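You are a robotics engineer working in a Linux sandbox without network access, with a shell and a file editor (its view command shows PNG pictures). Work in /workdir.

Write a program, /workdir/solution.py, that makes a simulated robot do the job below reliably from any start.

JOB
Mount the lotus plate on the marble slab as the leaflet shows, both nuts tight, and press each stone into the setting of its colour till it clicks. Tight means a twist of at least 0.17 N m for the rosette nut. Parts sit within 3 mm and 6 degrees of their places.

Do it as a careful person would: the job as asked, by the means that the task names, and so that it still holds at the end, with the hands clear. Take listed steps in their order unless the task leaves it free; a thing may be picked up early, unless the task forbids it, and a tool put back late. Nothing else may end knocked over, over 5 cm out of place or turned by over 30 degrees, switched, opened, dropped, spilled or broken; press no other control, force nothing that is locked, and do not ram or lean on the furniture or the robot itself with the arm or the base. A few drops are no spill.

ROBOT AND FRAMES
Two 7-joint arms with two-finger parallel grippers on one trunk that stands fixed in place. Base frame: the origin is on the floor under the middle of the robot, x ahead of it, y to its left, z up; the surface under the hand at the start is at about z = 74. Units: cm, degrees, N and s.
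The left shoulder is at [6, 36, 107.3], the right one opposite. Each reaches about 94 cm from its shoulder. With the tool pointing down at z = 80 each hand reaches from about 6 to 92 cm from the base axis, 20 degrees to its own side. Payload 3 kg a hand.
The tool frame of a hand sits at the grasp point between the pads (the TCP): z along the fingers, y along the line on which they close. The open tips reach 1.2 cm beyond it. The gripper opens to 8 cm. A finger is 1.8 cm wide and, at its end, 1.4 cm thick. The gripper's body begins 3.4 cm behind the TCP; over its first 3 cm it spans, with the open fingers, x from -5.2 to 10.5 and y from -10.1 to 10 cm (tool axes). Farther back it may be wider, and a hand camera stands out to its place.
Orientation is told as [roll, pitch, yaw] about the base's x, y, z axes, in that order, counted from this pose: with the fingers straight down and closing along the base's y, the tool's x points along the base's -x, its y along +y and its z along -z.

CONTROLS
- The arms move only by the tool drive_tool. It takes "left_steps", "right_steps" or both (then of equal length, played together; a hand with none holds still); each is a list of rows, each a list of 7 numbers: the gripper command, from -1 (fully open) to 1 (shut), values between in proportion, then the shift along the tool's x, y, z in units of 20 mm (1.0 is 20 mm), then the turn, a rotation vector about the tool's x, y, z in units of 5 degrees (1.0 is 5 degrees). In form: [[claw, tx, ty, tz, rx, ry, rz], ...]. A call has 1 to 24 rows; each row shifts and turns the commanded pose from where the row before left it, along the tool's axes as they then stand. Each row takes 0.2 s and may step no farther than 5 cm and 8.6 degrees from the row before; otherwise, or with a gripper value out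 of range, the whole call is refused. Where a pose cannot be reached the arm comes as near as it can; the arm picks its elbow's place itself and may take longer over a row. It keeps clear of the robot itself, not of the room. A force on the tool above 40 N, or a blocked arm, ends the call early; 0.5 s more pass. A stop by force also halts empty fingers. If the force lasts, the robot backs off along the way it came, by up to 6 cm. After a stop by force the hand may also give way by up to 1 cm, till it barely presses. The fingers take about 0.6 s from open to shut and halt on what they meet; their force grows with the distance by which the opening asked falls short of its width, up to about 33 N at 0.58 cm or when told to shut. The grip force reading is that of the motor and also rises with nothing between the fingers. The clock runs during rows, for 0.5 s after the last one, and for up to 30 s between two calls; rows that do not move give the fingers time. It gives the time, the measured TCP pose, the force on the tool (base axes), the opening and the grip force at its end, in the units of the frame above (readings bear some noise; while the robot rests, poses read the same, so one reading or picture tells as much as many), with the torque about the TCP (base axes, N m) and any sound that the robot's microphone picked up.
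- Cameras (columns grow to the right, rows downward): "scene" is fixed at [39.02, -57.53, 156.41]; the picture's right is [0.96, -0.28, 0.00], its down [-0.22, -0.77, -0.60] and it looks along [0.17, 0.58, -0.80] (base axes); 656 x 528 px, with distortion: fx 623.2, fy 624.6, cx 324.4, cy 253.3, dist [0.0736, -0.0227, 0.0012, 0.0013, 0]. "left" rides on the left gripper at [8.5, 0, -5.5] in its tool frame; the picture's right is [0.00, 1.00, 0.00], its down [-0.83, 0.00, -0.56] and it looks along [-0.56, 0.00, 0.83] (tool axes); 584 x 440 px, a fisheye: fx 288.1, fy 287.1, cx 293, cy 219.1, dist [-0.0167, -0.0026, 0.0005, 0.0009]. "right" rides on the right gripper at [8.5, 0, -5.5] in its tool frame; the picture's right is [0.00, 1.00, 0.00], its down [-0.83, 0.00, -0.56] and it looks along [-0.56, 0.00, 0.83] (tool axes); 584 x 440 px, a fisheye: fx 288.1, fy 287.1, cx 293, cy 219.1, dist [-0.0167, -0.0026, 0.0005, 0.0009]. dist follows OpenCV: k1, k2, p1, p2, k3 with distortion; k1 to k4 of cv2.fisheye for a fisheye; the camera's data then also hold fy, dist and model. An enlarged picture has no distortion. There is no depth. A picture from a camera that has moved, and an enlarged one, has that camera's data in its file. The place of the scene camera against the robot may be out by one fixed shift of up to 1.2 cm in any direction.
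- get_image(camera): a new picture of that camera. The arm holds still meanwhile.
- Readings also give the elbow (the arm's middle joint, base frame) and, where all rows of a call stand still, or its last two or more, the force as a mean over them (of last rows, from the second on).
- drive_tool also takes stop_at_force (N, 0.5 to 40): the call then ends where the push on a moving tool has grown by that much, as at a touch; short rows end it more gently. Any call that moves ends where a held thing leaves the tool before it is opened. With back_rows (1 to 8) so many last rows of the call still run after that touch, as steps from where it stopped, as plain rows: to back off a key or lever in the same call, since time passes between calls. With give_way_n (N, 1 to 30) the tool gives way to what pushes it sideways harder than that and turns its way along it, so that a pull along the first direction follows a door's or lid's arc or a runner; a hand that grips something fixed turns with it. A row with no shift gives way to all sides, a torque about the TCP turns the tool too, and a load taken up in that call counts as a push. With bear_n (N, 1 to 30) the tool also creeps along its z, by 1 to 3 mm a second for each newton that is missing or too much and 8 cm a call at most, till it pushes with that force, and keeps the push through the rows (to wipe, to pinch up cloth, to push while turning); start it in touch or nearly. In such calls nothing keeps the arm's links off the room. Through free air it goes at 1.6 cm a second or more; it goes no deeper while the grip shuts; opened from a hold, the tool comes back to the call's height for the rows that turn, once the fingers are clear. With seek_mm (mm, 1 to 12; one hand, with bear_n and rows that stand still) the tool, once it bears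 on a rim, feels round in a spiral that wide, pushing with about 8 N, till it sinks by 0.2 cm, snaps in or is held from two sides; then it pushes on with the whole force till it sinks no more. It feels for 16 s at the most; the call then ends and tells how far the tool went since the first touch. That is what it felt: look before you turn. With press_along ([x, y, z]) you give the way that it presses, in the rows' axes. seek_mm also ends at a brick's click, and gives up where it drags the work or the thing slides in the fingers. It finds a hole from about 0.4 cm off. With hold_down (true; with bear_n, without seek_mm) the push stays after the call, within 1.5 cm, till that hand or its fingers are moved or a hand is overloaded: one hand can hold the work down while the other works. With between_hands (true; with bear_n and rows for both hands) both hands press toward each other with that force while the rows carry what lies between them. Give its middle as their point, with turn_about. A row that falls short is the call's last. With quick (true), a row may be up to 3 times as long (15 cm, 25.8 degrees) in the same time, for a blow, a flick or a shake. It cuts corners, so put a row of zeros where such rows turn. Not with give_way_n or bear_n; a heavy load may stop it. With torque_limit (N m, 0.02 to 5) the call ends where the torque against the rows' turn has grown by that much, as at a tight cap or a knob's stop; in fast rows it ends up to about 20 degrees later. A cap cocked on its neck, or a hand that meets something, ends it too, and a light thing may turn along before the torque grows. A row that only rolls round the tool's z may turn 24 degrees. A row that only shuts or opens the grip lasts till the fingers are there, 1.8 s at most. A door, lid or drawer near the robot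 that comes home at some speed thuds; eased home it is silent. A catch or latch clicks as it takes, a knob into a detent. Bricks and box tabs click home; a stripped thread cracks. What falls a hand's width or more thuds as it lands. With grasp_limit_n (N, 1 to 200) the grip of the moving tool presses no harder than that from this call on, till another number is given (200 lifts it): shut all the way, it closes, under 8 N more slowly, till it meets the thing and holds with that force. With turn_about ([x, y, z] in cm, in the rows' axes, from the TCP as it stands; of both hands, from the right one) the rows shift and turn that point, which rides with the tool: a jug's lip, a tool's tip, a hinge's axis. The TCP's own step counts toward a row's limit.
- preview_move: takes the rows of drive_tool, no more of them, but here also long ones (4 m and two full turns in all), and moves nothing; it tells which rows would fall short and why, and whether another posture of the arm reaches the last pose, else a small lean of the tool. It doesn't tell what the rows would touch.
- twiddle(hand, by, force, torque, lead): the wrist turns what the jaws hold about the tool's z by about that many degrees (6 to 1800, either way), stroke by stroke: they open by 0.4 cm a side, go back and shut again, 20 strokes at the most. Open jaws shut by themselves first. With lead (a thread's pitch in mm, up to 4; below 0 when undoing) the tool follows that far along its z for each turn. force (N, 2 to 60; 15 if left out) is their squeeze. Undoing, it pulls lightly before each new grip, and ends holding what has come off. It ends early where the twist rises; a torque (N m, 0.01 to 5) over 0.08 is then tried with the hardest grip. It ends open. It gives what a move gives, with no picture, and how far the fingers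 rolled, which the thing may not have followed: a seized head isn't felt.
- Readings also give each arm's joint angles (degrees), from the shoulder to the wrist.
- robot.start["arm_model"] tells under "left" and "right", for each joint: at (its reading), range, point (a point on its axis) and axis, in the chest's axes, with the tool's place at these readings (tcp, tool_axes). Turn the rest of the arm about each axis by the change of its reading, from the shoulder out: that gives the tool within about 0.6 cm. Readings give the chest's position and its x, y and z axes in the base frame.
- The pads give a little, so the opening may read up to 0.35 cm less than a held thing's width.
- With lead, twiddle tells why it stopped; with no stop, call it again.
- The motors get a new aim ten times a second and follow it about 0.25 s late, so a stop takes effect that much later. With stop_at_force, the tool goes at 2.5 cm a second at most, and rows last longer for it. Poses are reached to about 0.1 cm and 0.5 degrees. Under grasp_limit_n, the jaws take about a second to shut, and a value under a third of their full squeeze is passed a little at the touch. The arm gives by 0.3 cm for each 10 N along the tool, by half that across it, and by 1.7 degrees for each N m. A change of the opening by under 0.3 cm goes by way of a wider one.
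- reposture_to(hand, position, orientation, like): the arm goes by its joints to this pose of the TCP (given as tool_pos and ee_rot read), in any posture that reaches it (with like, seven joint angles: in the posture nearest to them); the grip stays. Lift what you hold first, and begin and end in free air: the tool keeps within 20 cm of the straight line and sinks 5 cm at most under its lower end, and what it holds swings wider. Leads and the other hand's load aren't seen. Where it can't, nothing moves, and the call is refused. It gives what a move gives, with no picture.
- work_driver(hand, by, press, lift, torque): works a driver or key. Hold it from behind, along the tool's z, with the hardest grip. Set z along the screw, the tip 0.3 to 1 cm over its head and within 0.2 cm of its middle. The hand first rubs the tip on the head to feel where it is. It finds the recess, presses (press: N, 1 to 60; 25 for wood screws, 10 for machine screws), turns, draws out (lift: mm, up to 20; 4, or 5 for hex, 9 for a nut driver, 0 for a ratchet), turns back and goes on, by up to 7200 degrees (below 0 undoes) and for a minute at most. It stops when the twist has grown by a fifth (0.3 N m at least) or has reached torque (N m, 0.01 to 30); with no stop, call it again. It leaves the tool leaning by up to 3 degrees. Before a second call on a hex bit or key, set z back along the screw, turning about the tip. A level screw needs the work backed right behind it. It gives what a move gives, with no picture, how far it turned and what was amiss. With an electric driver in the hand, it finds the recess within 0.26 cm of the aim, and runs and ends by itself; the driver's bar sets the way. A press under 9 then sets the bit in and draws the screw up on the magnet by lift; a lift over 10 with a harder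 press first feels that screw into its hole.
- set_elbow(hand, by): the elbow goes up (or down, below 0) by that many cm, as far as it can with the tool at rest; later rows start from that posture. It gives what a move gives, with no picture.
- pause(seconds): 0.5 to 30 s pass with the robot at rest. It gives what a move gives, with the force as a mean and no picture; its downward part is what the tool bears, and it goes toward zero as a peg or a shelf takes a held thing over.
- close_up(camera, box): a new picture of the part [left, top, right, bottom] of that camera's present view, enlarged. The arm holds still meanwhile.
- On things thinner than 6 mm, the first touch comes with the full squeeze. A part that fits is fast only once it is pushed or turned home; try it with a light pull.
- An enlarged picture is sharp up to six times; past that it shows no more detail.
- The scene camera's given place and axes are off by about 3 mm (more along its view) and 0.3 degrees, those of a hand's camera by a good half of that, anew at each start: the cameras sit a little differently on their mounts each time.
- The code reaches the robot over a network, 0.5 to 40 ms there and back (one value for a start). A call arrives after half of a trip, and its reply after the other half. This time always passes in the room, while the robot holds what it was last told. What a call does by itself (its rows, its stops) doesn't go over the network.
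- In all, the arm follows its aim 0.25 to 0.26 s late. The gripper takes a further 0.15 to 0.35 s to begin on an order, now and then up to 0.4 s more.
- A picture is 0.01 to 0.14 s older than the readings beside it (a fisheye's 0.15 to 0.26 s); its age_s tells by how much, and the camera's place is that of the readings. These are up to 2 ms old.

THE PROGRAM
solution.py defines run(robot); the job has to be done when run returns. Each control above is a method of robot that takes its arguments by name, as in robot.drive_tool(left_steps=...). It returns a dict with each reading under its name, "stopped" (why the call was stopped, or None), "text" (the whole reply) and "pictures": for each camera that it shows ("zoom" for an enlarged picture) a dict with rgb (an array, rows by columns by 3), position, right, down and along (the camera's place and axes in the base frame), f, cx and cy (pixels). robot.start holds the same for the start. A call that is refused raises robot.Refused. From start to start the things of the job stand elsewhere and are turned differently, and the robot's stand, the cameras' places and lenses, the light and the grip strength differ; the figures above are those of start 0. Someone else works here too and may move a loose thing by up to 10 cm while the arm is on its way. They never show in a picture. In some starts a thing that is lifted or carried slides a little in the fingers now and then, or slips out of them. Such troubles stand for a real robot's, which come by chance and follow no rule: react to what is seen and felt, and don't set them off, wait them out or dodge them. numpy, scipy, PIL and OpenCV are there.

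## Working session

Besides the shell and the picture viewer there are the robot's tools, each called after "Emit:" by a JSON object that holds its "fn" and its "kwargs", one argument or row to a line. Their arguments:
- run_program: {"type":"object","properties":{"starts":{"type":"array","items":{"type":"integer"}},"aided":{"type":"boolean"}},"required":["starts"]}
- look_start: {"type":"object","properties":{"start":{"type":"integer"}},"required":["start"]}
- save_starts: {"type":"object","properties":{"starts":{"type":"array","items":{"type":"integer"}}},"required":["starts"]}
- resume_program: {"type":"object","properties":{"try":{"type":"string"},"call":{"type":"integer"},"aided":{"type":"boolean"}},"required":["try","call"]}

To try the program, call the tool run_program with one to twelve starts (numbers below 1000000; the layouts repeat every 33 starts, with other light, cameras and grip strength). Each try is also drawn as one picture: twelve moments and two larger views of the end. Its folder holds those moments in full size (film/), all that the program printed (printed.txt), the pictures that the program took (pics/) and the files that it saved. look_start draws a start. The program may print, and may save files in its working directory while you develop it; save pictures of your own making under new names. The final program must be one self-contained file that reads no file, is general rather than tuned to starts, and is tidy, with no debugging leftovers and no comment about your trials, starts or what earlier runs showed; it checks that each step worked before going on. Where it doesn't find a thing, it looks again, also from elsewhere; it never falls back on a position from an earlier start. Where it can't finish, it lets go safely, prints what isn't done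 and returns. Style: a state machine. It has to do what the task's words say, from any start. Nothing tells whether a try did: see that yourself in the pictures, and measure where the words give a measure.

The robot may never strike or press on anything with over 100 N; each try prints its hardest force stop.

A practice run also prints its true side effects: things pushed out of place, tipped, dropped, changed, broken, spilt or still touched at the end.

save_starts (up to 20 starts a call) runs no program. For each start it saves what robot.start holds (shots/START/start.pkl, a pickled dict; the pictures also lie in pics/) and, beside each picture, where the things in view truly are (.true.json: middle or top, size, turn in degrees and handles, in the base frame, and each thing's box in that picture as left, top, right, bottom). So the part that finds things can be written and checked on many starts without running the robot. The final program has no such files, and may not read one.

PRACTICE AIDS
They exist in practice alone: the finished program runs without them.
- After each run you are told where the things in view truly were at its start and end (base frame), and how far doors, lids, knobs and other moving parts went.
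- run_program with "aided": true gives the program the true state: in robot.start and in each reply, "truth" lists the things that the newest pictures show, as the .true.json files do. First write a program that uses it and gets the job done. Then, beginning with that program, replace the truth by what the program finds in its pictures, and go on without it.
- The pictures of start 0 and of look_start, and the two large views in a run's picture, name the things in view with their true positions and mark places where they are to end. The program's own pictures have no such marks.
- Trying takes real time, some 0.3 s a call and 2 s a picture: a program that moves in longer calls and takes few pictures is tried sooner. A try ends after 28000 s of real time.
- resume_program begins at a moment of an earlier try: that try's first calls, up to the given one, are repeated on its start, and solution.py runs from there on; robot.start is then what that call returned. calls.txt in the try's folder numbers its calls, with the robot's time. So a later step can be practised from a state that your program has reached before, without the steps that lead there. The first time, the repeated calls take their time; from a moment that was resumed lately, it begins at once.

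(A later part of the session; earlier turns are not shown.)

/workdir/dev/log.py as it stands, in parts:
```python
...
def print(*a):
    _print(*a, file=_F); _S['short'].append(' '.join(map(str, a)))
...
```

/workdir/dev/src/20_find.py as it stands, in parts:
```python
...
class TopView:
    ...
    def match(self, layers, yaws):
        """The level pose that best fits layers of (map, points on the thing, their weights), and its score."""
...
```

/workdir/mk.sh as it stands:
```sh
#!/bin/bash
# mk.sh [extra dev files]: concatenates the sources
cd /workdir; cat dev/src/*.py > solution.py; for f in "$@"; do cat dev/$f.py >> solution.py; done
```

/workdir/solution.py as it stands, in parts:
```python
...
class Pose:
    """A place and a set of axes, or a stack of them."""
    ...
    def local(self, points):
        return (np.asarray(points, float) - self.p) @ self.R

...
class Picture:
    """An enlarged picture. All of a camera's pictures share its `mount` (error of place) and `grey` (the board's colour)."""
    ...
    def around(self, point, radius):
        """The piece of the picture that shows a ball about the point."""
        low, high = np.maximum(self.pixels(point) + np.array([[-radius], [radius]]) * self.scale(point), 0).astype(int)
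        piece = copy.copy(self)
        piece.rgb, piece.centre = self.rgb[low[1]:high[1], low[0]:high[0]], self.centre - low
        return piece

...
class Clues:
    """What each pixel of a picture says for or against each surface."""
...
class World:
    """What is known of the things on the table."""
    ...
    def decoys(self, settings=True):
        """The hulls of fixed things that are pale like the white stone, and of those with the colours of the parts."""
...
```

Emit:
{"fn": "run_program", "kwargs": {
  "starts": [55,56,93,61,95,65],
  "aided": true
}}

```text
start 55: the program ran to its end; ended at 2665 s after 2115 calls; force stops 0; side effects: none; picture: runs/031_start55/film.png
truly, at the start (base frame, cm): marble slab middle [66.0, 0.0, 77.0], turned -90.0 degrees; lotus plate middle [70.5, 22.8, 76.0], turned 0.0 degrees; rosette nut middle [53.3, 4.0, 76.1], turned -97.0 degrees; rosette nut middle [47.6, -1.8, 74.9], turned -38.0 degrees; white stone middle [48.2, -22.6, 74.8], turned 44.0 degrees; purple stone middle [68.0, -13.9, 76.0], turned 17.0 degrees; orange stone middle [64.2, -25.3, 76.0], turned -27.0 degrees; teal stone middle [52.4, -22.5, 76.0], turned 3.0 degrees; pink stone middle [63.7, -15.5, 76.0], turned -112.0 degrees; green stone middle [76.7, -13.8, 76.0], turned -166.0 degrees; black stone middle [48.4, 10.2, 74.8], turned -19.0 degrees; red stone middle [80.8, -11.2, 76.5], turned -68.0 degrees; blue stone middle [83.9, -24.2, 74.8], turned -30.0 degrees; yellow stone middle [78.4, -23.1, 76.0], turned 138.0 degrees; grey work board middle [67.0, 0.0, 74.6], turned -90.0 degrees; blue work t-shirt middle [64.9, 44.1, 79.0]
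truly, at the end (base frame, cm): marble slab middle [66.0, 0.0, 77.0], turned -90.0 degrees; lotus plate middle [67.9, 0.0, 78.2], turned -90.0 degrees; rosette nut middle [66.1, 8.8, 78.7], turned -33.0 degrees; rosette nut middle [66.0, -8.8, 78.7], turned 98.0 degrees; white stone middle [61.8, 0.0, 78.7], turned 33.0 degrees; purple stone middle [68.3, 5.3, 78.6], turned 75.0 degrees; orange stone middle [63.1, 3.1, 78.7], turned -49.0 degrees; teal stone middle [73.8, 0.0, 78.7], turned 2.0 degrees; pink stone middle [69.3, 3.1, 78.7], turned -120.0 degrees; green stone middle [70.6, 0.0, 78.7], turned -121.0 degrees; black stone middle [66.2, 4.4, 78.7], turned 21.0 degrees; red stone middle [66.2, 0.0, 79.2], turned -69.0 degrees; blue stone middle [66.1, 2.4, 78.6], turned -1.0 degrees; yellow stone middle [66.2, -4.4, 78.7], turned 138.0 degrees; blue work t-shirt middle [64.9, 44.1, 79.0]; folded blue t-shirt middle [69.6, -48.6, 76.9], turned -89.0 degrees
cpu 1653; start_nut: DROP nut | A nut holds a twist of 0.35 N m. | start_nut: DROP nut | set down nut | A nut holds a twist of 0.36 N m. | press_stone: DROP red | pick: it is no longer where it was | press_stone: DROP teal | press_stone: DROP black | press_stone: DROP green | press_stone: DROP orange | set down orange | press_stone: DROP purple | search: it was not found | press_stone: DROP blue | pick: no way was found to grip it | pick: no way was found to grip it | pick: no way was found to grip it | pick: no way was found to grip it | pick: no way was found to grip it | pick: no way was found to grip it | pick: no way was found to grip it | pick: no way was found to grip it | Not done: purple, blue | VERDICT [('purple', [-8.41, 5.41, -0.1]), ('blue', [-5.51, -3.01, -0.1])] [[-8.8, 0.1, 1.3], [8.8, 0.0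, 1.3]] clicks 8

start 56: the program ran to its end; ended at 2665 s after 2251 calls; force stops 0; side effects: none; picture: runs/031_start56/film.png
truly, at the start (base frame, cm): marble slab middle [66.0, 0.0, 77.0], turned -90.0 degrees; lotus plate middle [70.5, 22.8, 76.0], turned 0.0 degrees; rosette nut middle [44.6, 21.2, 74.9], turned 32.0 degrees; rosette nut middle [79.7, -7.1, 76.1], turned -7.0 degrees; white stone middle [52.2, -7.1, 76.0], turned -26.0 degrees; purple stone middle [52.4, -12.7, 76.0], turned 31.0 degrees; orange stone middle [82.2, -12.7, 76.0], turned 167.0 degrees; teal stone middle [75.7, -23.8, 76.0], turned -18.0 degrees; pink stone middle [47.6, -9.9, 74.8], turned 179.0 degrees; green stone middle [63.7, -21.5, 76.0], turned 54.0 degrees; black stone middle [46.6, 0.7, 74.8], turned -130.0 degrees; red stone middle [71.5, -27.1, 76.5], turned -60.0 degrees; blue stone middle [79.3, -29.0, 76.0], turned 160.0 degrees; yellow stone middle [46.2, -22.0, 74.8], turned -162.0 degrees; folded blue t-shirt middle [69.6, -48.6, 76.9], turned -89.0 degrees; folded blue t-shirt middle [70.9, -48.3, 74.9], turned -91.0 degrees
truly, at the end (base frame, cm): marble slab middle [66.0, 0.1, 77.0], turned -90.0 degrees; lotus plate middle [67.9, 0.2, 78.2], turned -89.0 degrees; rosette nut middle [66.0, 8.9, 78.7], turned -118.0 degrees; rosette nut middle [66.1, -8.7, 78.7], turned -44.0 degrees; white stone middle [64.1, -1.6, 78.9], turned -32.0 degrees; purple stone middle [63.0, -3.2, 78.8], turned 41.0 degrees; orange stone middle [63.0, 3.2, 78.7], turned -42.0 degrees; teal stone middle [73.7, 0.3, 78.7], turned 22.0 degrees; pink stone middle [69.2, 3.3, 78.7], turned 168.0 degrees; green stone middle [70.5, 0.2, 78.7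], turned 55.0 degrees; black stone middle [66.0, 4.6, 78.7], turned 14.0 degrees; red stone middle [66.1, 0.2, 79.2], turned -60.0 degrees; blue stone middle [69.3, -2.9, 78.7], turned 102.0 degrees; yellow stone middle [66.2, -4.2, 78.7], turned -173.0 degrees; blue work t-shirt middle [64.9, 44.1, 79.0]; folded blue t-shirt middle [69.6, -48.6, 76.9], turned -89.0 degrees
cpu 627; one: DROP yellow | pick: the fingers met something on their way down | set down yellow | press_stone: DROP orange | set down orange | set down orange | set down orange | set down orange | press_stone: DROP purple | press_stone: something is in the hand's way | set down purple | press_stone: something is in the hand's way | press_stone: something is in the hand's way | set down purple | press_stone: something is in the hand's way | press_stone: something is in the hand's way | set down purple | press_stone: something is in the hand's way | press_stone: something is in the hand's way | set down purple | press_stone: something is in the hand's way | press_stone: DROP blue | pick: the fingers met something on their way down | pick: the fingers met something on their way down | pick: the fingers met something on their way down | pick: the fingers met something on their way down | pick: the fingers met something on their way down | pick: the fingers met something on their way down | Not done: white, purple | VERDICT [('white', [1.7, 2.5, 0.2])] [[-8.8, -0.0, 1.3], [8.8, 0.1, 1.3]] clicks 8

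start 93: the program ran to its end; ended at 2373 s after 1718 calls; force stops 0; side effects: none; picture: runs/031_start93/film.png
truly, at the start (base frame, cm): marble slab middle [66.0, 0.0, 77.0], turned -90.0 degrees; lotus plate middle [70.5, 22.8, 76.0], turned 0.0 degrees; rosette nut middle [47.2, 17.7, 74.9], turned 13.0 degrees; rosette nut middle [47.3, 9.6, 74.9], turned -62.0 degrees; white stone middle [52.8, -2.8, 76.0], turned -66.0 degrees; purple stone middle [46.4, -17.8, 74.8], turned -98.0 degrees; orange stone middle [56.9, -13.7, 76.0], turned 0.0 degrees; teal stone middle [64.5, -22.9, 76.0], turned -113.0 degrees; pink stone middle [83.9, 5.4, 74.8], turned 157.0 degrees; green stone middle [85.5, -8.0, 74.9], turned 123.0 degrees; black stone middle [77.2, -23.6, 76.0], turned -31.0 degrees; red stone middle [79.5, -1.0, 76.5], turned 36.0 degrees; blue stone middle [47.2, -8.7, 74.8], turned 111.0 degrees; yellow stone middle [53.0, -13.0, 76.0], turned -87.0 degrees; folded blue t-shirt middle [69.6, -48.6, 76.9], turned -89.0 degrees; folded blue t-shirt middle [70.9, -48.3, 74.9], turned -91.0 degrees
truly, at the end (base frame, cm): marble slab middle [65.9, -0.1, 77.0], turned -90.0 degrees; lotus plate middle [67.7, -0.1, 78.2], turned -90.0 degrees; rosette nut middle [65.9, 8.7, 78.7], turned 102.0 degrees; rosette nut middle [65.9, -8.9, 78.7], turned 44.0 degrees; white stone middle [61.6, -0.1, 78.7], turned -65.0 degrees; purple stone middle [62.8, -3.2, 78.7], turned -179.0 degrees; orange stone middle [62.9, 3.0, 78.7], turned 6.0 degrees; teal stone middle [73.6, -0.2, 78.7], turned 56.0 degrees; pink stone middle [83.9, 5.4, 74.8], turned 158.0 degrees; green stone middle [70.4, -0.1, 78.7], turned 25.0 degrees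; black stone middle [66.0, 4.3, 78.7], turned -69.0 degrees; red stone middle [66.0, -0.1, 79.2], turned 36.0 degrees; blue stone middle [69.1, -3.2, 78.7], turned 141.0 degrees; yellow stone middle [66.0, -4.5, 78.7], turned -1.0 degrees; blue work t-shirt middle [64.9, 44.1, 79.0]; folded blue t-shirt middle [69.6, -48.6, 76.9], turned -89.0 degrees
cpu 958; start_nut: DROP nut | A nut holds a twist of 0.35 N m. | set down nut | A nut holds a twist of 0.35 N m. | press_stone: DROP teal | press_stone: DROP black | set down black | set down black | set down black | press_stone: DROP yellow | set down yellow | set down green | press_stone: DROP green | pick: no way was found to grip it | pick: no way was found to grip it | pick: no way was found to grip it | pick: no way was found to grip it | pick: no way was found to grip it | pick: no way was found to grip it | pick: no way was found to grip it | pick: no way was found to grip it | pick: no way was found to grip it | press_stone: DROP orange | press_stone: DROP blue | Not done: pink | VERDICT [('pink', [-2.38, 14.89, -3.9])] [[-8.8, 0.0, 1.3], [8.8, -0.0, 1.3]] clicks 9

start 61: the program ran to its end; ended at 2658 s after 2163 calls; force stops 0; side effects: none; picture: runs/031_start61/film.png
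truly, at the start (base frame, cm): marble slab middle [66.0, 0.0, 77.0], turned -90.0 degrees; lotus plate middle [70.5, 22.8, 76.0], turned 0.0 degrees; rosette nut middle [55.6, 28.0, 76.1], turned -103.0 degrees; rosette nut middle [52.0, -3.0, 76.1], turned 50.0 degrees; white stone middle [81.6, -14.9, 76.0], turned 51.0 degrees; purple stone middle [52.2, -14.6, 76.0], turned 37.0 degrees; orange stone middle [75.4, -17.7, 76.0], turned -95.0 degrees; teal stone middle [48.9, 3.6, 74.8], turned 17.0 degrees; pink stone middle [74.5, -13.8, 76.0], turned -14.0 degrees; green stone middle [52.1, -25.4, 76.0], turned -143.0 degrees; black stone middle [69.9, -26.1, 76.0], turned 163.0 degrees; red stone middle [45.5, -19.3, 75.4], turned 153.0 degrees; blue stone middle [64.7, -22.8, 76.0], turned -41.0 degrees; yellow stone middle [81.9, 2.8, 76.0], turned -83.0 degrees; grey work board middle [67.0, 0.0, 74.6], turned -90.0 degrees; folded blue t-shirt middle [69.5, -48.6, 76.9], turned -90.0 degrees
truly, at the end (base frame, cm): marble slab middle [66.0, -0.1, 77.0], turned -90.0 degrees; lotus plate middle [67.8, -0.2, 78.2], turned -90.0 degrees; rosette nut middle [66.0, 8.7, 78.7], turned -137.0 degrees; rosette nut middle [66.0, -8.9, 78.7], turned -53.0 degrees; white stone middle [63.0, 3.3, 78.8], turned 52.0 degrees; purple stone middle [63.0, -3.2, 78.7], turned -177.0 degrees; orange stone middle [63.8, 0.8, 78.6], turned 10.0 degrees; teal stone middle [73.7, -0.2, 78.7], turned 16.0 degrees; pink stone middle [69.2, 3.0, 78.7], turned -16.0 degrees; green stone middle [70.5, -0.2, 78.7], turned -123.0 degrees; black stone middle [66.1, 4.3, 78.7], turned -179.0 degrees; red stone middle [66.1, -0.1, 79.2], turned 153.0 degrees; blue stone middle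 [69.2, -3.3, 78.7], turned -112.0 degrees; yellow stone middle [65.5, 2.4, 78.6], turned -154.0 degrees; blue work t-shirt middle [64.9, 44.0, 79.0]; folded blue t-shirt middle [69.5, -48.6, 76.9], turned -90.0 degrees
cpu 750; their way down | pick: the fingers met something on their way down | pick: it is no longer where it was | pick: the fingers met something on their way down | pick: the fingers met something on their way down | pick: the fingers met something on their way down | press_stone: DROP pink | press_stone: something is in the hand's way | press_stone: something is in the hand's way | set down orange | press_stone: something is in the hand's way | press_stone: something is in the hand's way | set down orange | press_stone: the stone slid in the fingers | press_stone: something is in the hand's way | set down orange | press_stone: something is in the hand's way | press_stone: something is in the hand's way | set down orange | press_stone: something is in the hand's way | press_stone: DROP purple | pick: the fingers met something on their way down | set down purple | set down purple | press_stone: DROP blue | Not done: black, white, yellow, orange | VERDICT [('white', [-3.4, 1.4, 0.1]), ('yellow', [-6.9, -0.5, -0.1]), ('orange', [2.21, 0.91, -0.1])] [[-8.8, 0.0, 1.3], [8.8, -0.0, 1.3]] clicks 7

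start 95: the program ran to its end; ended at 2904 s after 2446 calls; force stops 0; side effects: none; picture: runs/031_start95/film.png
truly, at the start (base frame, cm): marble slab middle [66.0, 0.0, 77.0], turned -90.0 degrees; lotus plate middle [70.5, 22.8, 76.0], turned 0.0 degrees; rosette nut middle [46.4, 22.7, 74.9], turned -126.0 degrees; rosette nut middle [47.6, -8.6, 74.9], turned 102.0 degrees; white stone middle [75.2, -20.1, 76.0], turned 119.0 degrees; purple stone middle [51.3, -24.3, 76.0], turned 167.0 degrees; orange stone middle [45.2, -16.7, 74.8], turned 25.0 degrees; teal stone middle [80.8, -21.4, 76.0], turned 44.0 degrees; pink stone middle [46.2, -2.7, 74.8], turned 176.0 degrees; green stone middle [46.6, -10.4, 74.8], turned 113.0 degrees; black stone middle [81.5, -6.0, 76.0], turned 180.0 degrees; red stone middle [52.1, 3.3, 76.5], turned 164.0 degrees; blue stone middle [76.5, -28.2, 76.0], turned 109.0 degrees; yellow stone middle [80.5, 9.8, 76.0], turned -124.0 degrees; folded blue t-shirt middle [69.6, -48.6, 76.9], turned -89.0 degrees; grey work board middle [67.0, 0.0, 74.6], turned -90.0 degrees
truly, at the end (base frame, cm): marble slab middle [66.0, 0.0, 77.0], turned -90.0 degrees; lotus plate middle [67.8, 0.0, 78.2], turned -91.0 degrees; rosette nut middle [66.0, 8.8, 78.7], turned 164.0 degrees; rosette nut middle [66.0, -8.8, 78.7], turned -11.0 degrees; white stone middle [63.0, -5.2, 78.6], turned 119.0 degrees; purple stone middle [48.0, -4.1, 74.8], turned -101.0 degrees; orange stone middle [63.0, 3.1, 78.7], turned -4.0 degrees; teal stone middle [73.6, -0.1, 78.7], turned -20.0 degrees; pink stone middle [69.2, 3.1, 78.7], turned -12.0 degrees; green stone middle [70.4, -0.1, 78.7], turned 113.0 degrees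; black stone middle [66.1, 4.4, 78.8], turned 172.0 degrees; red stone middle [66.0, 0.0, 79.2], turned 164.0 degrees; blue stone middle [69.1, -3.2, 78.7], turned 27.0 degrees; yellow stone middle [66.0, -4.4, 78.7], turned 142.0 degrees; blue work t-shirt middle [64.9, 44.1, 79.0]; folded blue t-shirt middle [69.6, -48.6, 76.9], turned -89.0 degrees
cpu 730;  nut holds a twist of 0.26 N m. | set down nut | A nut holds a twist of 0.28 N m. | press_stone: the right hand was stopped on its way: stopped in row 10  | press_stone: DROP teal | set down teal | press_stone: DROP black | search: it was not found | press_stone: DROP white | search: it was not found | press_stone: DROP yellow | set down yellow | set down yellow | press_stone: DROP pink | set down pink | set down pink | press_stone: DROP orange | set down orange | press_stone: DROP purple | set down purple | set down purple | press_stone: something is in the hand's way | set down purple | press_stone: something is in the hand's way | press_stone: something is in the hand's way | set down purple | press_stone: something is in the hand's way | press_stone: something is in the hand's way | set down purple | press_stone: something is in the hand's way | press_stone: something is in the hand's way | set_down: it could not be stood upright | Not done: black, white, purple | VERDICT [('white', [5.2, 1.4, -0.1]), ('purple', [0.99, -14.89, -3.9])] [[-8.8, -0.0, 1.3], [8.8, 0.0, 1.3]] clicks 7

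start 65: the program ran to its end; ended at 2359 s after 2027 calls; force stops 0; side effects: none; picture: runs/031_start65/film.png
truly, at the start (base frame, cm): marble slab middle [66.0, 0.0, 77.0], turned -90.0 degrees; lotus plate middle [70.5, 22.8, 76.0], turned 0.0 degrees; rosette nut middle [50.0, -1.5, 75.5], turned -96.0 degrees; rosette nut middle [52.4, 22.5, 76.1], turned -170.0 degrees; white stone middle [50.1, -17.9, 74.8], turned -87.0 degrees; purple stone middle [49.3, -23.2, 74.8], turned 85.0 degrees; orange stone middle [64.2, -18.5, 76.0], turned 147.0 degrees; teal stone middle [51.7, -7.5, 76.0], turned 47.0 degrees; pink stone middle [58.6, -26.6, 76.0], turned 102.0 degrees; green stone middle [71.7, -23.2, 76.0], turned 65.0 degrees; black stone middle [55.4, -14.5, 76.0], turned -75.0 degrees; red stone middle [82.4, -12.2, 76.5], turned -143.0 degrees; blue stone middle [81.7, -2.3, 76.0], turned 151.0 degrees; yellow stone middle [52.4, -24.3, 76.0], turned 156.0 degrees; blue work t-shirt middle [64.9, 44.0, 79.0]; grey work board middle [67.0, 0.0, 74.6], turned -90.0 degrees
truly, at the end (base frame, cm): marble slab middle [66.0, 0.0, 77.0], turned -90.0 degrees; lotus plate middle [67.8, -0.1, 78.2], turned -90.0 degrees; rosette nut middle [66.0, -8.8, 78.7], turned 160.0 degrees; rosette nut middle [66.0, 8.8, 78.7], turned -70.0 degrees; white stone middle [73.8, 6.9, 78.2], turned -69.0 degrees; purple stone middle [62.9, -3.2, 78.7], turned 84.0 degrees; orange stone middle [63.0, 3.1, 78.7], turned -168.0 degrees; teal stone middle [73.7, -0.1, 78.7], turned -95.0 degrees; pink stone middle [69.2, 3.0, 78.7], turned 102.0 degrees; green stone middle [70.5, -0.1, 78.7], turned 84.0 degrees; black stone middle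 [66.1, 4.3, 78.7], turned -75.0 degrees; red stone middle [66.1, -0.1, 79.2], turned -162.0 degrees; blue stone middle [57.3, -1.2, 78.2], turned -83.0 degrees; yellow stone middle [66.0, -4.5, 78.7], turned 155.0 degrees; blue work t-shirt middle [64.9, 44.0, 79.0]; folded blue t-shirt middle [69.5, -48.6, 76.9], turned -90.0 degrees
cpu 572; set down nut | start_nut: DROP nut | A nut holds a twist of 0.24 N m. | set down nut | start_nut: DROP nut | set down nut | A nut holds a twist of 0.24 N m. | press_stone: DROP red | set down red | press_stone: DROP teal | set down teal | press_stone: DROP black | pick: it is no longer where it was | press_stone: DROP white | search: it was not found | press_stone: DROP green | press_stone: DROP orange | press_stone: DROP blue | search: it was not found | Not done: white, blue | VERDICT [('white', [-6.91, 12.19, -0.5]), ('blue', [-1.9, -11.81, -0.5])] [[8.8, 0.0, 1.3], [-8.8, -0.0, 1.3]] clicks 8
```

```bash
cd /workdir; cat > dev/drops.py <<'E'
import sys,re
for r in sys.argv[1:]:
    L=open(f'/workdir/runs/{r}/log.txt').read().split('\n'); out=[]; cur=None; 
    for l in L:
        if 'DROP' in l: cur=[l.split()[-1]]; out.append(cur)
        elif cur is None: continue
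        elif l.startswith('> locate_part') and cur[0] not in l: cur=None
        elif l.startswith('    on plate'):
            m=re.match(r'\s+on plate \w+ \[(.*)\] (\d+) (\S+)',l); cur.append('S'+','.join(f'{float(x):.1f}' for x in m[1].split())+f'/{m[2]}/{m[3]}')
        elif l.startswith('    truth'):
            t=eval(l[10:]); t=[x for x in t if abs(x[0][0])<13 and abs(x[0][1])<12]
            s='T'+' '.join(','.join(f'{v:.1f}' for v in x[0])+f'/{x[1]}' for x in t)
            if s not in cur: cur.append(s)
        elif l and l[0] not in ' >' : cur.append({'pick: no':'NOWAY','pick: th':'MET','pick: it':'GONE','set down':'sd','search: ':'NF','press_st':'PS'}.get(l[:8],l[:12]))
    print(r)
    for c in out: print('  ',' '.join(c)[:230])
E
python dev/drops.py 031_start55 031_start56 031_start93 031_start61 031_start95 031_start65
```

```text
031_start55
   nut S-12.7,1.8,1.4/123/-0.92 T A nut holds 
   nut S-6.2,0.0,1.5/14/2.84 T-8.8,-0.1,1.3/0 -6.2,-0.1,1.6/16 S-6.2,0.0,1.5/17/4.77 A nut holds 
   red S-3.9,0.6,2.2/3/2.53 T-4.0,0.6,2.2/0 S-3.9,0.6,2.2/1/4.13
   teal S-0.0,7.5,1.4/4/1.48 T-0.1,7.5,1.4/0 S-0.0,7.6,1.4/3/1.83 S-0.0,7.5,1.4/1/3.4
   black S-5.0,2.1,1.2/3/1.33 T-5.0,2.1,1.2/0 S-5.0,2.2,1.3/8/1.56 S-4.9,2.1,1.2/2/2.16
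   green S0.0,4.4,1.4/3/2.99 T-0.0,4.3,1.4/0 S0.0,4.3,1.3/1/3.93
   orange S-3.1,-3.1,1.4/21/2.85 T-3.1,-3.1,1.4/22 S-3.1,-3.0,1.4/21/2.61
   purple S-5.3,2.1,1.3/12/1.35 T-5.3,2.1,1.2/0 S-5.3,2.1,1.3/12/1.45 S-5.3,2.1,1.3/13/1.4 S-5.3,8.6,3.9/142/-1.33 S1.1,6.5,1.0/180/-0.94 S3.1,-3.1,1.0/0/1.54 S3.2,-3.1,1.0/0/1.44 S-5.4,2.1,1.3/12/1.44 S-5.0,2.2,1.6/55/0.55 S5.3,8.8,
   blue S3.1,3.1,0.8/0/0.48 T-2.4,-0.1,1.2/90 S3.1,3.1,0.9/0/0.43 S3.1,3.1,0.8/0/0.48 S-1.2,6.6,1.1/178/-0.81 S3.1,3.1,0.9/0/1.91 S3.1,3.1,1.0/5/1.38 S3.1,3.1,0.9/0/0.43 S-2.5,-0.1,1.2/94/1.38 S3.1,3.0,1.1/55/1.04 S3.2,3.1,1.1/89/0.7
031_start56
   nut S-12.6,5.1,1.5/97/0.22 T A nut holds 
   nut S-8.7,-0.2,1.8/4/3.11 T-8.8,-0.3,1.9/0 8.8,-0.0,1.3/0 S-8.8,-0.2,1.8/5/6.2 A nut holds 
   white S1.8,-1.8,1.5/44/1.21 T1.9,-1.9,1.5/46 S1.8,-1.8,1.5/43/0.96 S1.8,-1.8,1.5/43/0.99 S1.8,-1.9,3.5/40/0.58 S-6.8,5.5,1.4/44/0.33 S-1.6,6.5,4.5/47/0.57 NF
   yellow S4.4,-0.0,1.4/6/3.07 T4.4,-0.1,1.4/0 S4.4,0.0,1.4/4/4.43 MET S4.3,0.0,1.4/3/4.42
   orange S-1.3,-7.8,0.9/90/1.02 T-1.2,-7.8,0.8/90 S-1.3,-7.7,0.9/90/0.71 S-1.3,-7.7,0.9/92/0.84 S-1.2,-7.8,0.9/90/2.12 S-3.0,-3.0,1.1/11/-0.11 T
   purple S-2.5,-5.6,1.2/7/1.78 T-2.4,-5.7,1.2/0 S-2.5,-5.6,1.2/1/4.58 PS PS PS PS PS PS PS PS
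   blue S4.9,-2.3,1.2/5/2.03 T5.0,-2.4,1.2/0 S4.9,-2.3,1.2/2/3.15 MET S4.9,-2.3,1.2/2/2.57 MET S4.9,-2.2,1.2/1/3.01 MET S4.9,-2.3,1.2/2/4.27 MET S4.9,-2.3,1.1/3/2.61 MET S5.0,-2.3,1.1/1/2.54 MET S5.0,-2.2,1.2/1/3.49 Not done: wh VERD
031_start93
   nut S-3.0,6.3,1.1/0/1.94 T-3.1,6.4,1.1/12 A nut holds  A nut holds 
   teal S0.0,7.6,1.4/6/1.74 T-0.1,7.7,1.4/0 S-0.0,7.5,1.3/1/3.34
   black S-4.5,0.0,1.4/18/1.06 T-4.5,-0.0,1.4/20 S-4.4,0.0,1.4/18/0.96 S-4.4,0.0,1.5/18/1.17 S-0.4,6.0,0.9/90/0.57 S0.4,5.9,1.0/0/0.51 S-4.4,0.0,1.4/21/2.41 S-4.4,-0.0,1.4/20/1.58
   yellow S2.7,0.7,1.4/20/3.13 T2.6,0.7,1.4/22 S2.7,0.7,1.4/22/3.11
   green S-0.0,4.5,1.4/3/2.95 T-0.1,4.4,1.4/0 S-0.1,4.4,1.4/1/3.98
   orange S-3.1,-3.2,1.4/7/2.36 T-3.1,-3.1,1.4/0 S-3.1,-3.1,1.4/0/4.36
   blue S6.4,-1.8,1.2/4/1.95 T6.3,-1.7,1.2/1 S6.4,-1.7,1.2/2/3.79 Not done: pi VERDICT [('p
031_start61
   nut S-6.2,4.7,1.4/90/2.12 T-6.2,4.7,1.2/90 A nut holds 
   nut S-4.6,44.6,4.8/78/0.0 T-8.9,-0.2,1.3/0 A nut holds 
   black S-4.5,-0.0,1.4/6/1.36 T-4.4,-0.1,1.4/0 S-4.5,-0.0,1.3/7/1.08 S-4.5,-0.0,1.3/7/1.39 S-0.5,6.0,0.9/89/0.63 S0.4,5.9,1.0/0/0.41 NF
   white S-3.5,-3.4,1.5/57/1.17 T-3.6,-3.4,1.5/60 S-3.5,-3.3,1.5/59/1.47 S-3.5,-3.3,1.5/57/1.47 GONE S-3.5,-3.4,1.5/57/1.18 S-3.5,-3.3,1.5/59/1.53 S-3.5,-3.3,1.5/60/1.46 S-3.5,-3.4,1.5/56/1.18 S-2.6,5.2,3.3/67/0.27 S4.6,-0.4,0.9/116/
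   yellow S-2.6,-0.7,1.2/81/2.58 T-2.6,-0.7,1.2/90 S-2.5,-0.6,1.2/91/3.16 MET S-2.5,-0.6,1.2/90/2.57 MET S-2.5,-0.6,1.2/91/2.65 MET S-2.5,-0.6,1.2/92/3.21 MET S-2.5,-0.6,1.2/90/2.56 GONE S-2.5,-0.6,1.2/90/2.71 MET S-2.5,-0.6,1.2/92/3
   pink S5.6,2.5,1.2/1/2.63 T5.6,2.5,1.2/0 S5.6,2.5,1.2/2/4.65
   purple S-0.1,-4.2,1.3/130/2.79 T-0.2,-4.2,1.3/128 S-0.1,-4.2,1.3/132/4.21 MET S-0.1,-4.2,1.4/132/4.19 T-0.2,-4.2,1.3/129
   blue S3.2,3.1,1.4/5/2.12 T3.1,3.1,1.4/0 S3.1,3.1,1.3/0/2.78 Not done: bl VERDICT [('w
031_start95
   nut S4.5,4.4,1.5/24/2.04 T4.5,4.5,1.4/31 A nut holds  S4.7,4.5,1.4/28/4.54 T4.5,4.5,1.3/30 8.7,0.1,1.3/0 A nut holds 
   teal S0.0,7.6,1.4/27/1.35 T-0.0,7.6,1.4/24 S0.0,7.6,1.4/24/1.69 S0.0,7.6,1.4/25/3.03
   black S-4.5,0.1,1.3/7/1.36 T-4.4,0.0,1.4/0 S-4.5,0.1,1.4/8/1.23 S-4.5,0.0,1.3/7/1.25 S-0.9,5.8,1.1/85/0.54 S-0.7,5.9,1.1/90/0.31 S-3.5,-0.6,1.8/55/0.18 NF
   white S4.9,0.5,0.9/90/0.3 T5.3,-2.9,1.2/0 S5.2,-0.1,2.4/42/0.05 S5.4,0.2,2.0/44/0.12 S5.2,-3.0,1.1/1/0.55 S-5.2,7.4,2.0/11/0.41 S-5.0,-1.5,2.1/68/0.11 NF
   yellow S6.3,5.2,1.0/178/2.14 T6.4,5.3,0.8/180 S6.3,5.3,0.9/180/2.23 S6.5,5.3,0.9/180/2.53 S6.5,5.3,0.9/180/2.35 S4.3,0.1,1.1/9/1.59 S4.2,0.2,1.2/140/1.12 S6.3,5.3,1.0/180/2.26
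   pink S2.4,0.3,1.2/85/2.72 T2.4,0.3,1.2/90 S2.4,0.3,1.2/90/3.34
   orange S-0.0,-4.4,1.5/23/3.21 T-0.0,-4.4,1.5/25 S-0.0,-4.4,1.4/26/4.58
   purple S2.9,3.0,1.3/128/2.98 T2.9,3.0,1.3/129 S2.9,3.0,1.3/130/4.5 PS PS PS PS PS PS PS set_down: it
031_start65
   nut S-1.5,4.0,1.6/4/2.54 T-1.5,4.0,1.7/0 A nut holds  S-1.5,4.0,1.7/7/4.47 T-1.5,4.0,1.7/0 -8.9,-0.1,1.3/0
   nut S-4.6,-2.6,1.5/20/3.08 T-4.7,-2.6,1.6/19 -8.9,-0.1,1.3/0 S-4.6,-2.7,1.6/16/5.07 A nut holds 
   red S0.3,-0.5,2.3/44/3.08 T0.3,-0.4,2.3/44 S0.3,-0.5,2.3/44/4.12
   teal S-0.0,7.5,1.5/25/1.5 T-0.1,7.7,1.5/25 S-0.0,7.5,1.4/27/3.18
   black S-3.2,-2.4,1.7/6/1.26 T-3.3,-2.4,1.7/0 S-3.3,-2.4,1.6/7/1.38 S-3.3,-2.4,1.7/7/1.31 S-0.7,5.9,1.1/88/0.59 S-3.2,-2.4,1.7/0/1.53
   white S-7.1,7.5,1.1/1/0.05 T-7.1,7.8,0.8/0 S5.4,-0.1,2.5/38/0.19 S5.4,-0.1,2.6/32/0.15 S2.0,5.3,3.0/72/0.27 NF
   green S-0.0,4.5,1.4/4/2.95 T-0.0,4.5,1.4/0 S-0.0,4.4,1.4/2/3.85
   orange S-3.1,-3.1,1.4/9/1.98 T-3.1,-3.0,1.4/0 S-3.1,-3.1,1.4/1/4.35
   blue S3.1,3.1,0.8/0/0.32 T1.2,-8.7,0.8/90 S3.1,3.1,0.9/0/0.53 S3.1,3.1,0.8/0/0.38 S2.4,3.6,1.3/59/0.19 S3.1,3.2,1.1/61/0.98 NF Not done: wh VERDICT [('w
```

```bash
cd /workdir && ./mk.sh && cat > dev/t20.py <<'E'
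import sys,glob,pickle,time,importlib.util,cv2,numpy as np
def load(f):
    sp=importlib.util.spec_from_file_location('S',f); S=importlib.util.module_from_spec(sp); sys.modules['S']=S; sp.loader.exec_module(S); return S
S=load('/workdir/solution.py'); last=[]; S.DEBUG=lambda *a:last.append(a)
def case(f):
    d=pickle.load(open(f,'rb')); W=S.World(*[S.Pose(*p) for p in d['poses']]); W.filled=d['filled']; W.nuts=d['nuts']; P=[]
    for v in d['pics']:
        p=S.Picture.__new__(S.Picture); vars(p).update(v); p.rgb=cv2.imdecode(v['rgb'],1); p.told=S.Pose(*v['told']); P.append(p)
    T=[(W.plate.local(t['centre']),t.get('tilt')) for t in d['truth']]
    T=[t for t in T if abs(t[0][0])<12 and -11<t[0][1]<11 and t[0][2]>0 and not (d['kind']=='nut' and any(abs(t[0][0]-s)<.3 and abs(t[0][1])<.3 for s in W.nuts))]
    return d['kind'],W,P,T
def mont(ims,c,out='/workdir/view/a.png'):
    ims=ims+[ims[0]*0]*(-len(ims)%c); cv2.imwrite(out,np.vstack([np.hstack(ims[i:i+c]) for i in range(0,len(ims),c)]))
FILES=sorted(glob.glob('/workdir/runs/031*/onplate*.pkl'))
if __name__=='__main__':
    seen=set(); ims=[]
    for f in FILES:
        k,W,P,T=case(f); key=(f.split('/')[-2][-2:],k)
        if len(P)==3 and T and key not in seen and key in [('55','blue'),('65','blue'),('95','white'),('65','white'),('55','purple'),('61','black')]:
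            seen.add(key); print(key,f[-7:],T,P[0].grey)
            for p in P:
                q=p.around(W.plate(T[0][0]),2.6); v=S.Clues(q,*W.decoys(False))
                g=np.uint8(np.clip(np.dstack([v.odds[k],v.odds[k]*0-3,v.odds['brass']])*42+128,0,255))
                ims+=[cv2.resize(np.ascontiguousarray(q.rgb[...,::-1]),(150,150)),cv2.resize(g,(150,150))]
    mont(ims,6); print(len(FILES))
E
python dev/t20.py
```

```text
('55', 'purple') 323.pkl [(array([-5.34475655,  2.05644979,  1.19895891]), 0)] [93. 92. 88.]
('55', 'blue') 452.pkl [(array([-2.43525687, -0.13097143,  1.19896116]), 90)] [93. 92. 88.]
('61', 'black') 120.pkl [(array([-4.41701496, -0.08171512,  1.3995682 ]), 0)] [80. 81. 77.]
('65', 'white') 286.pkl [(array([-7.06026213,  7.78519264,  0.8006888 ]), 0)] [82. 81. 82.]
('65', 'blue') 443.pkl [(array([ 1.16601143, -8.71250235,  0.80071996]), 90)] [80. 91. 98.]
('95', 'white') 297.pkl [(array([ 5.30441284, -2.9315167 ,  1.19983919]), 0)] [75. 76. 74.]
186
```

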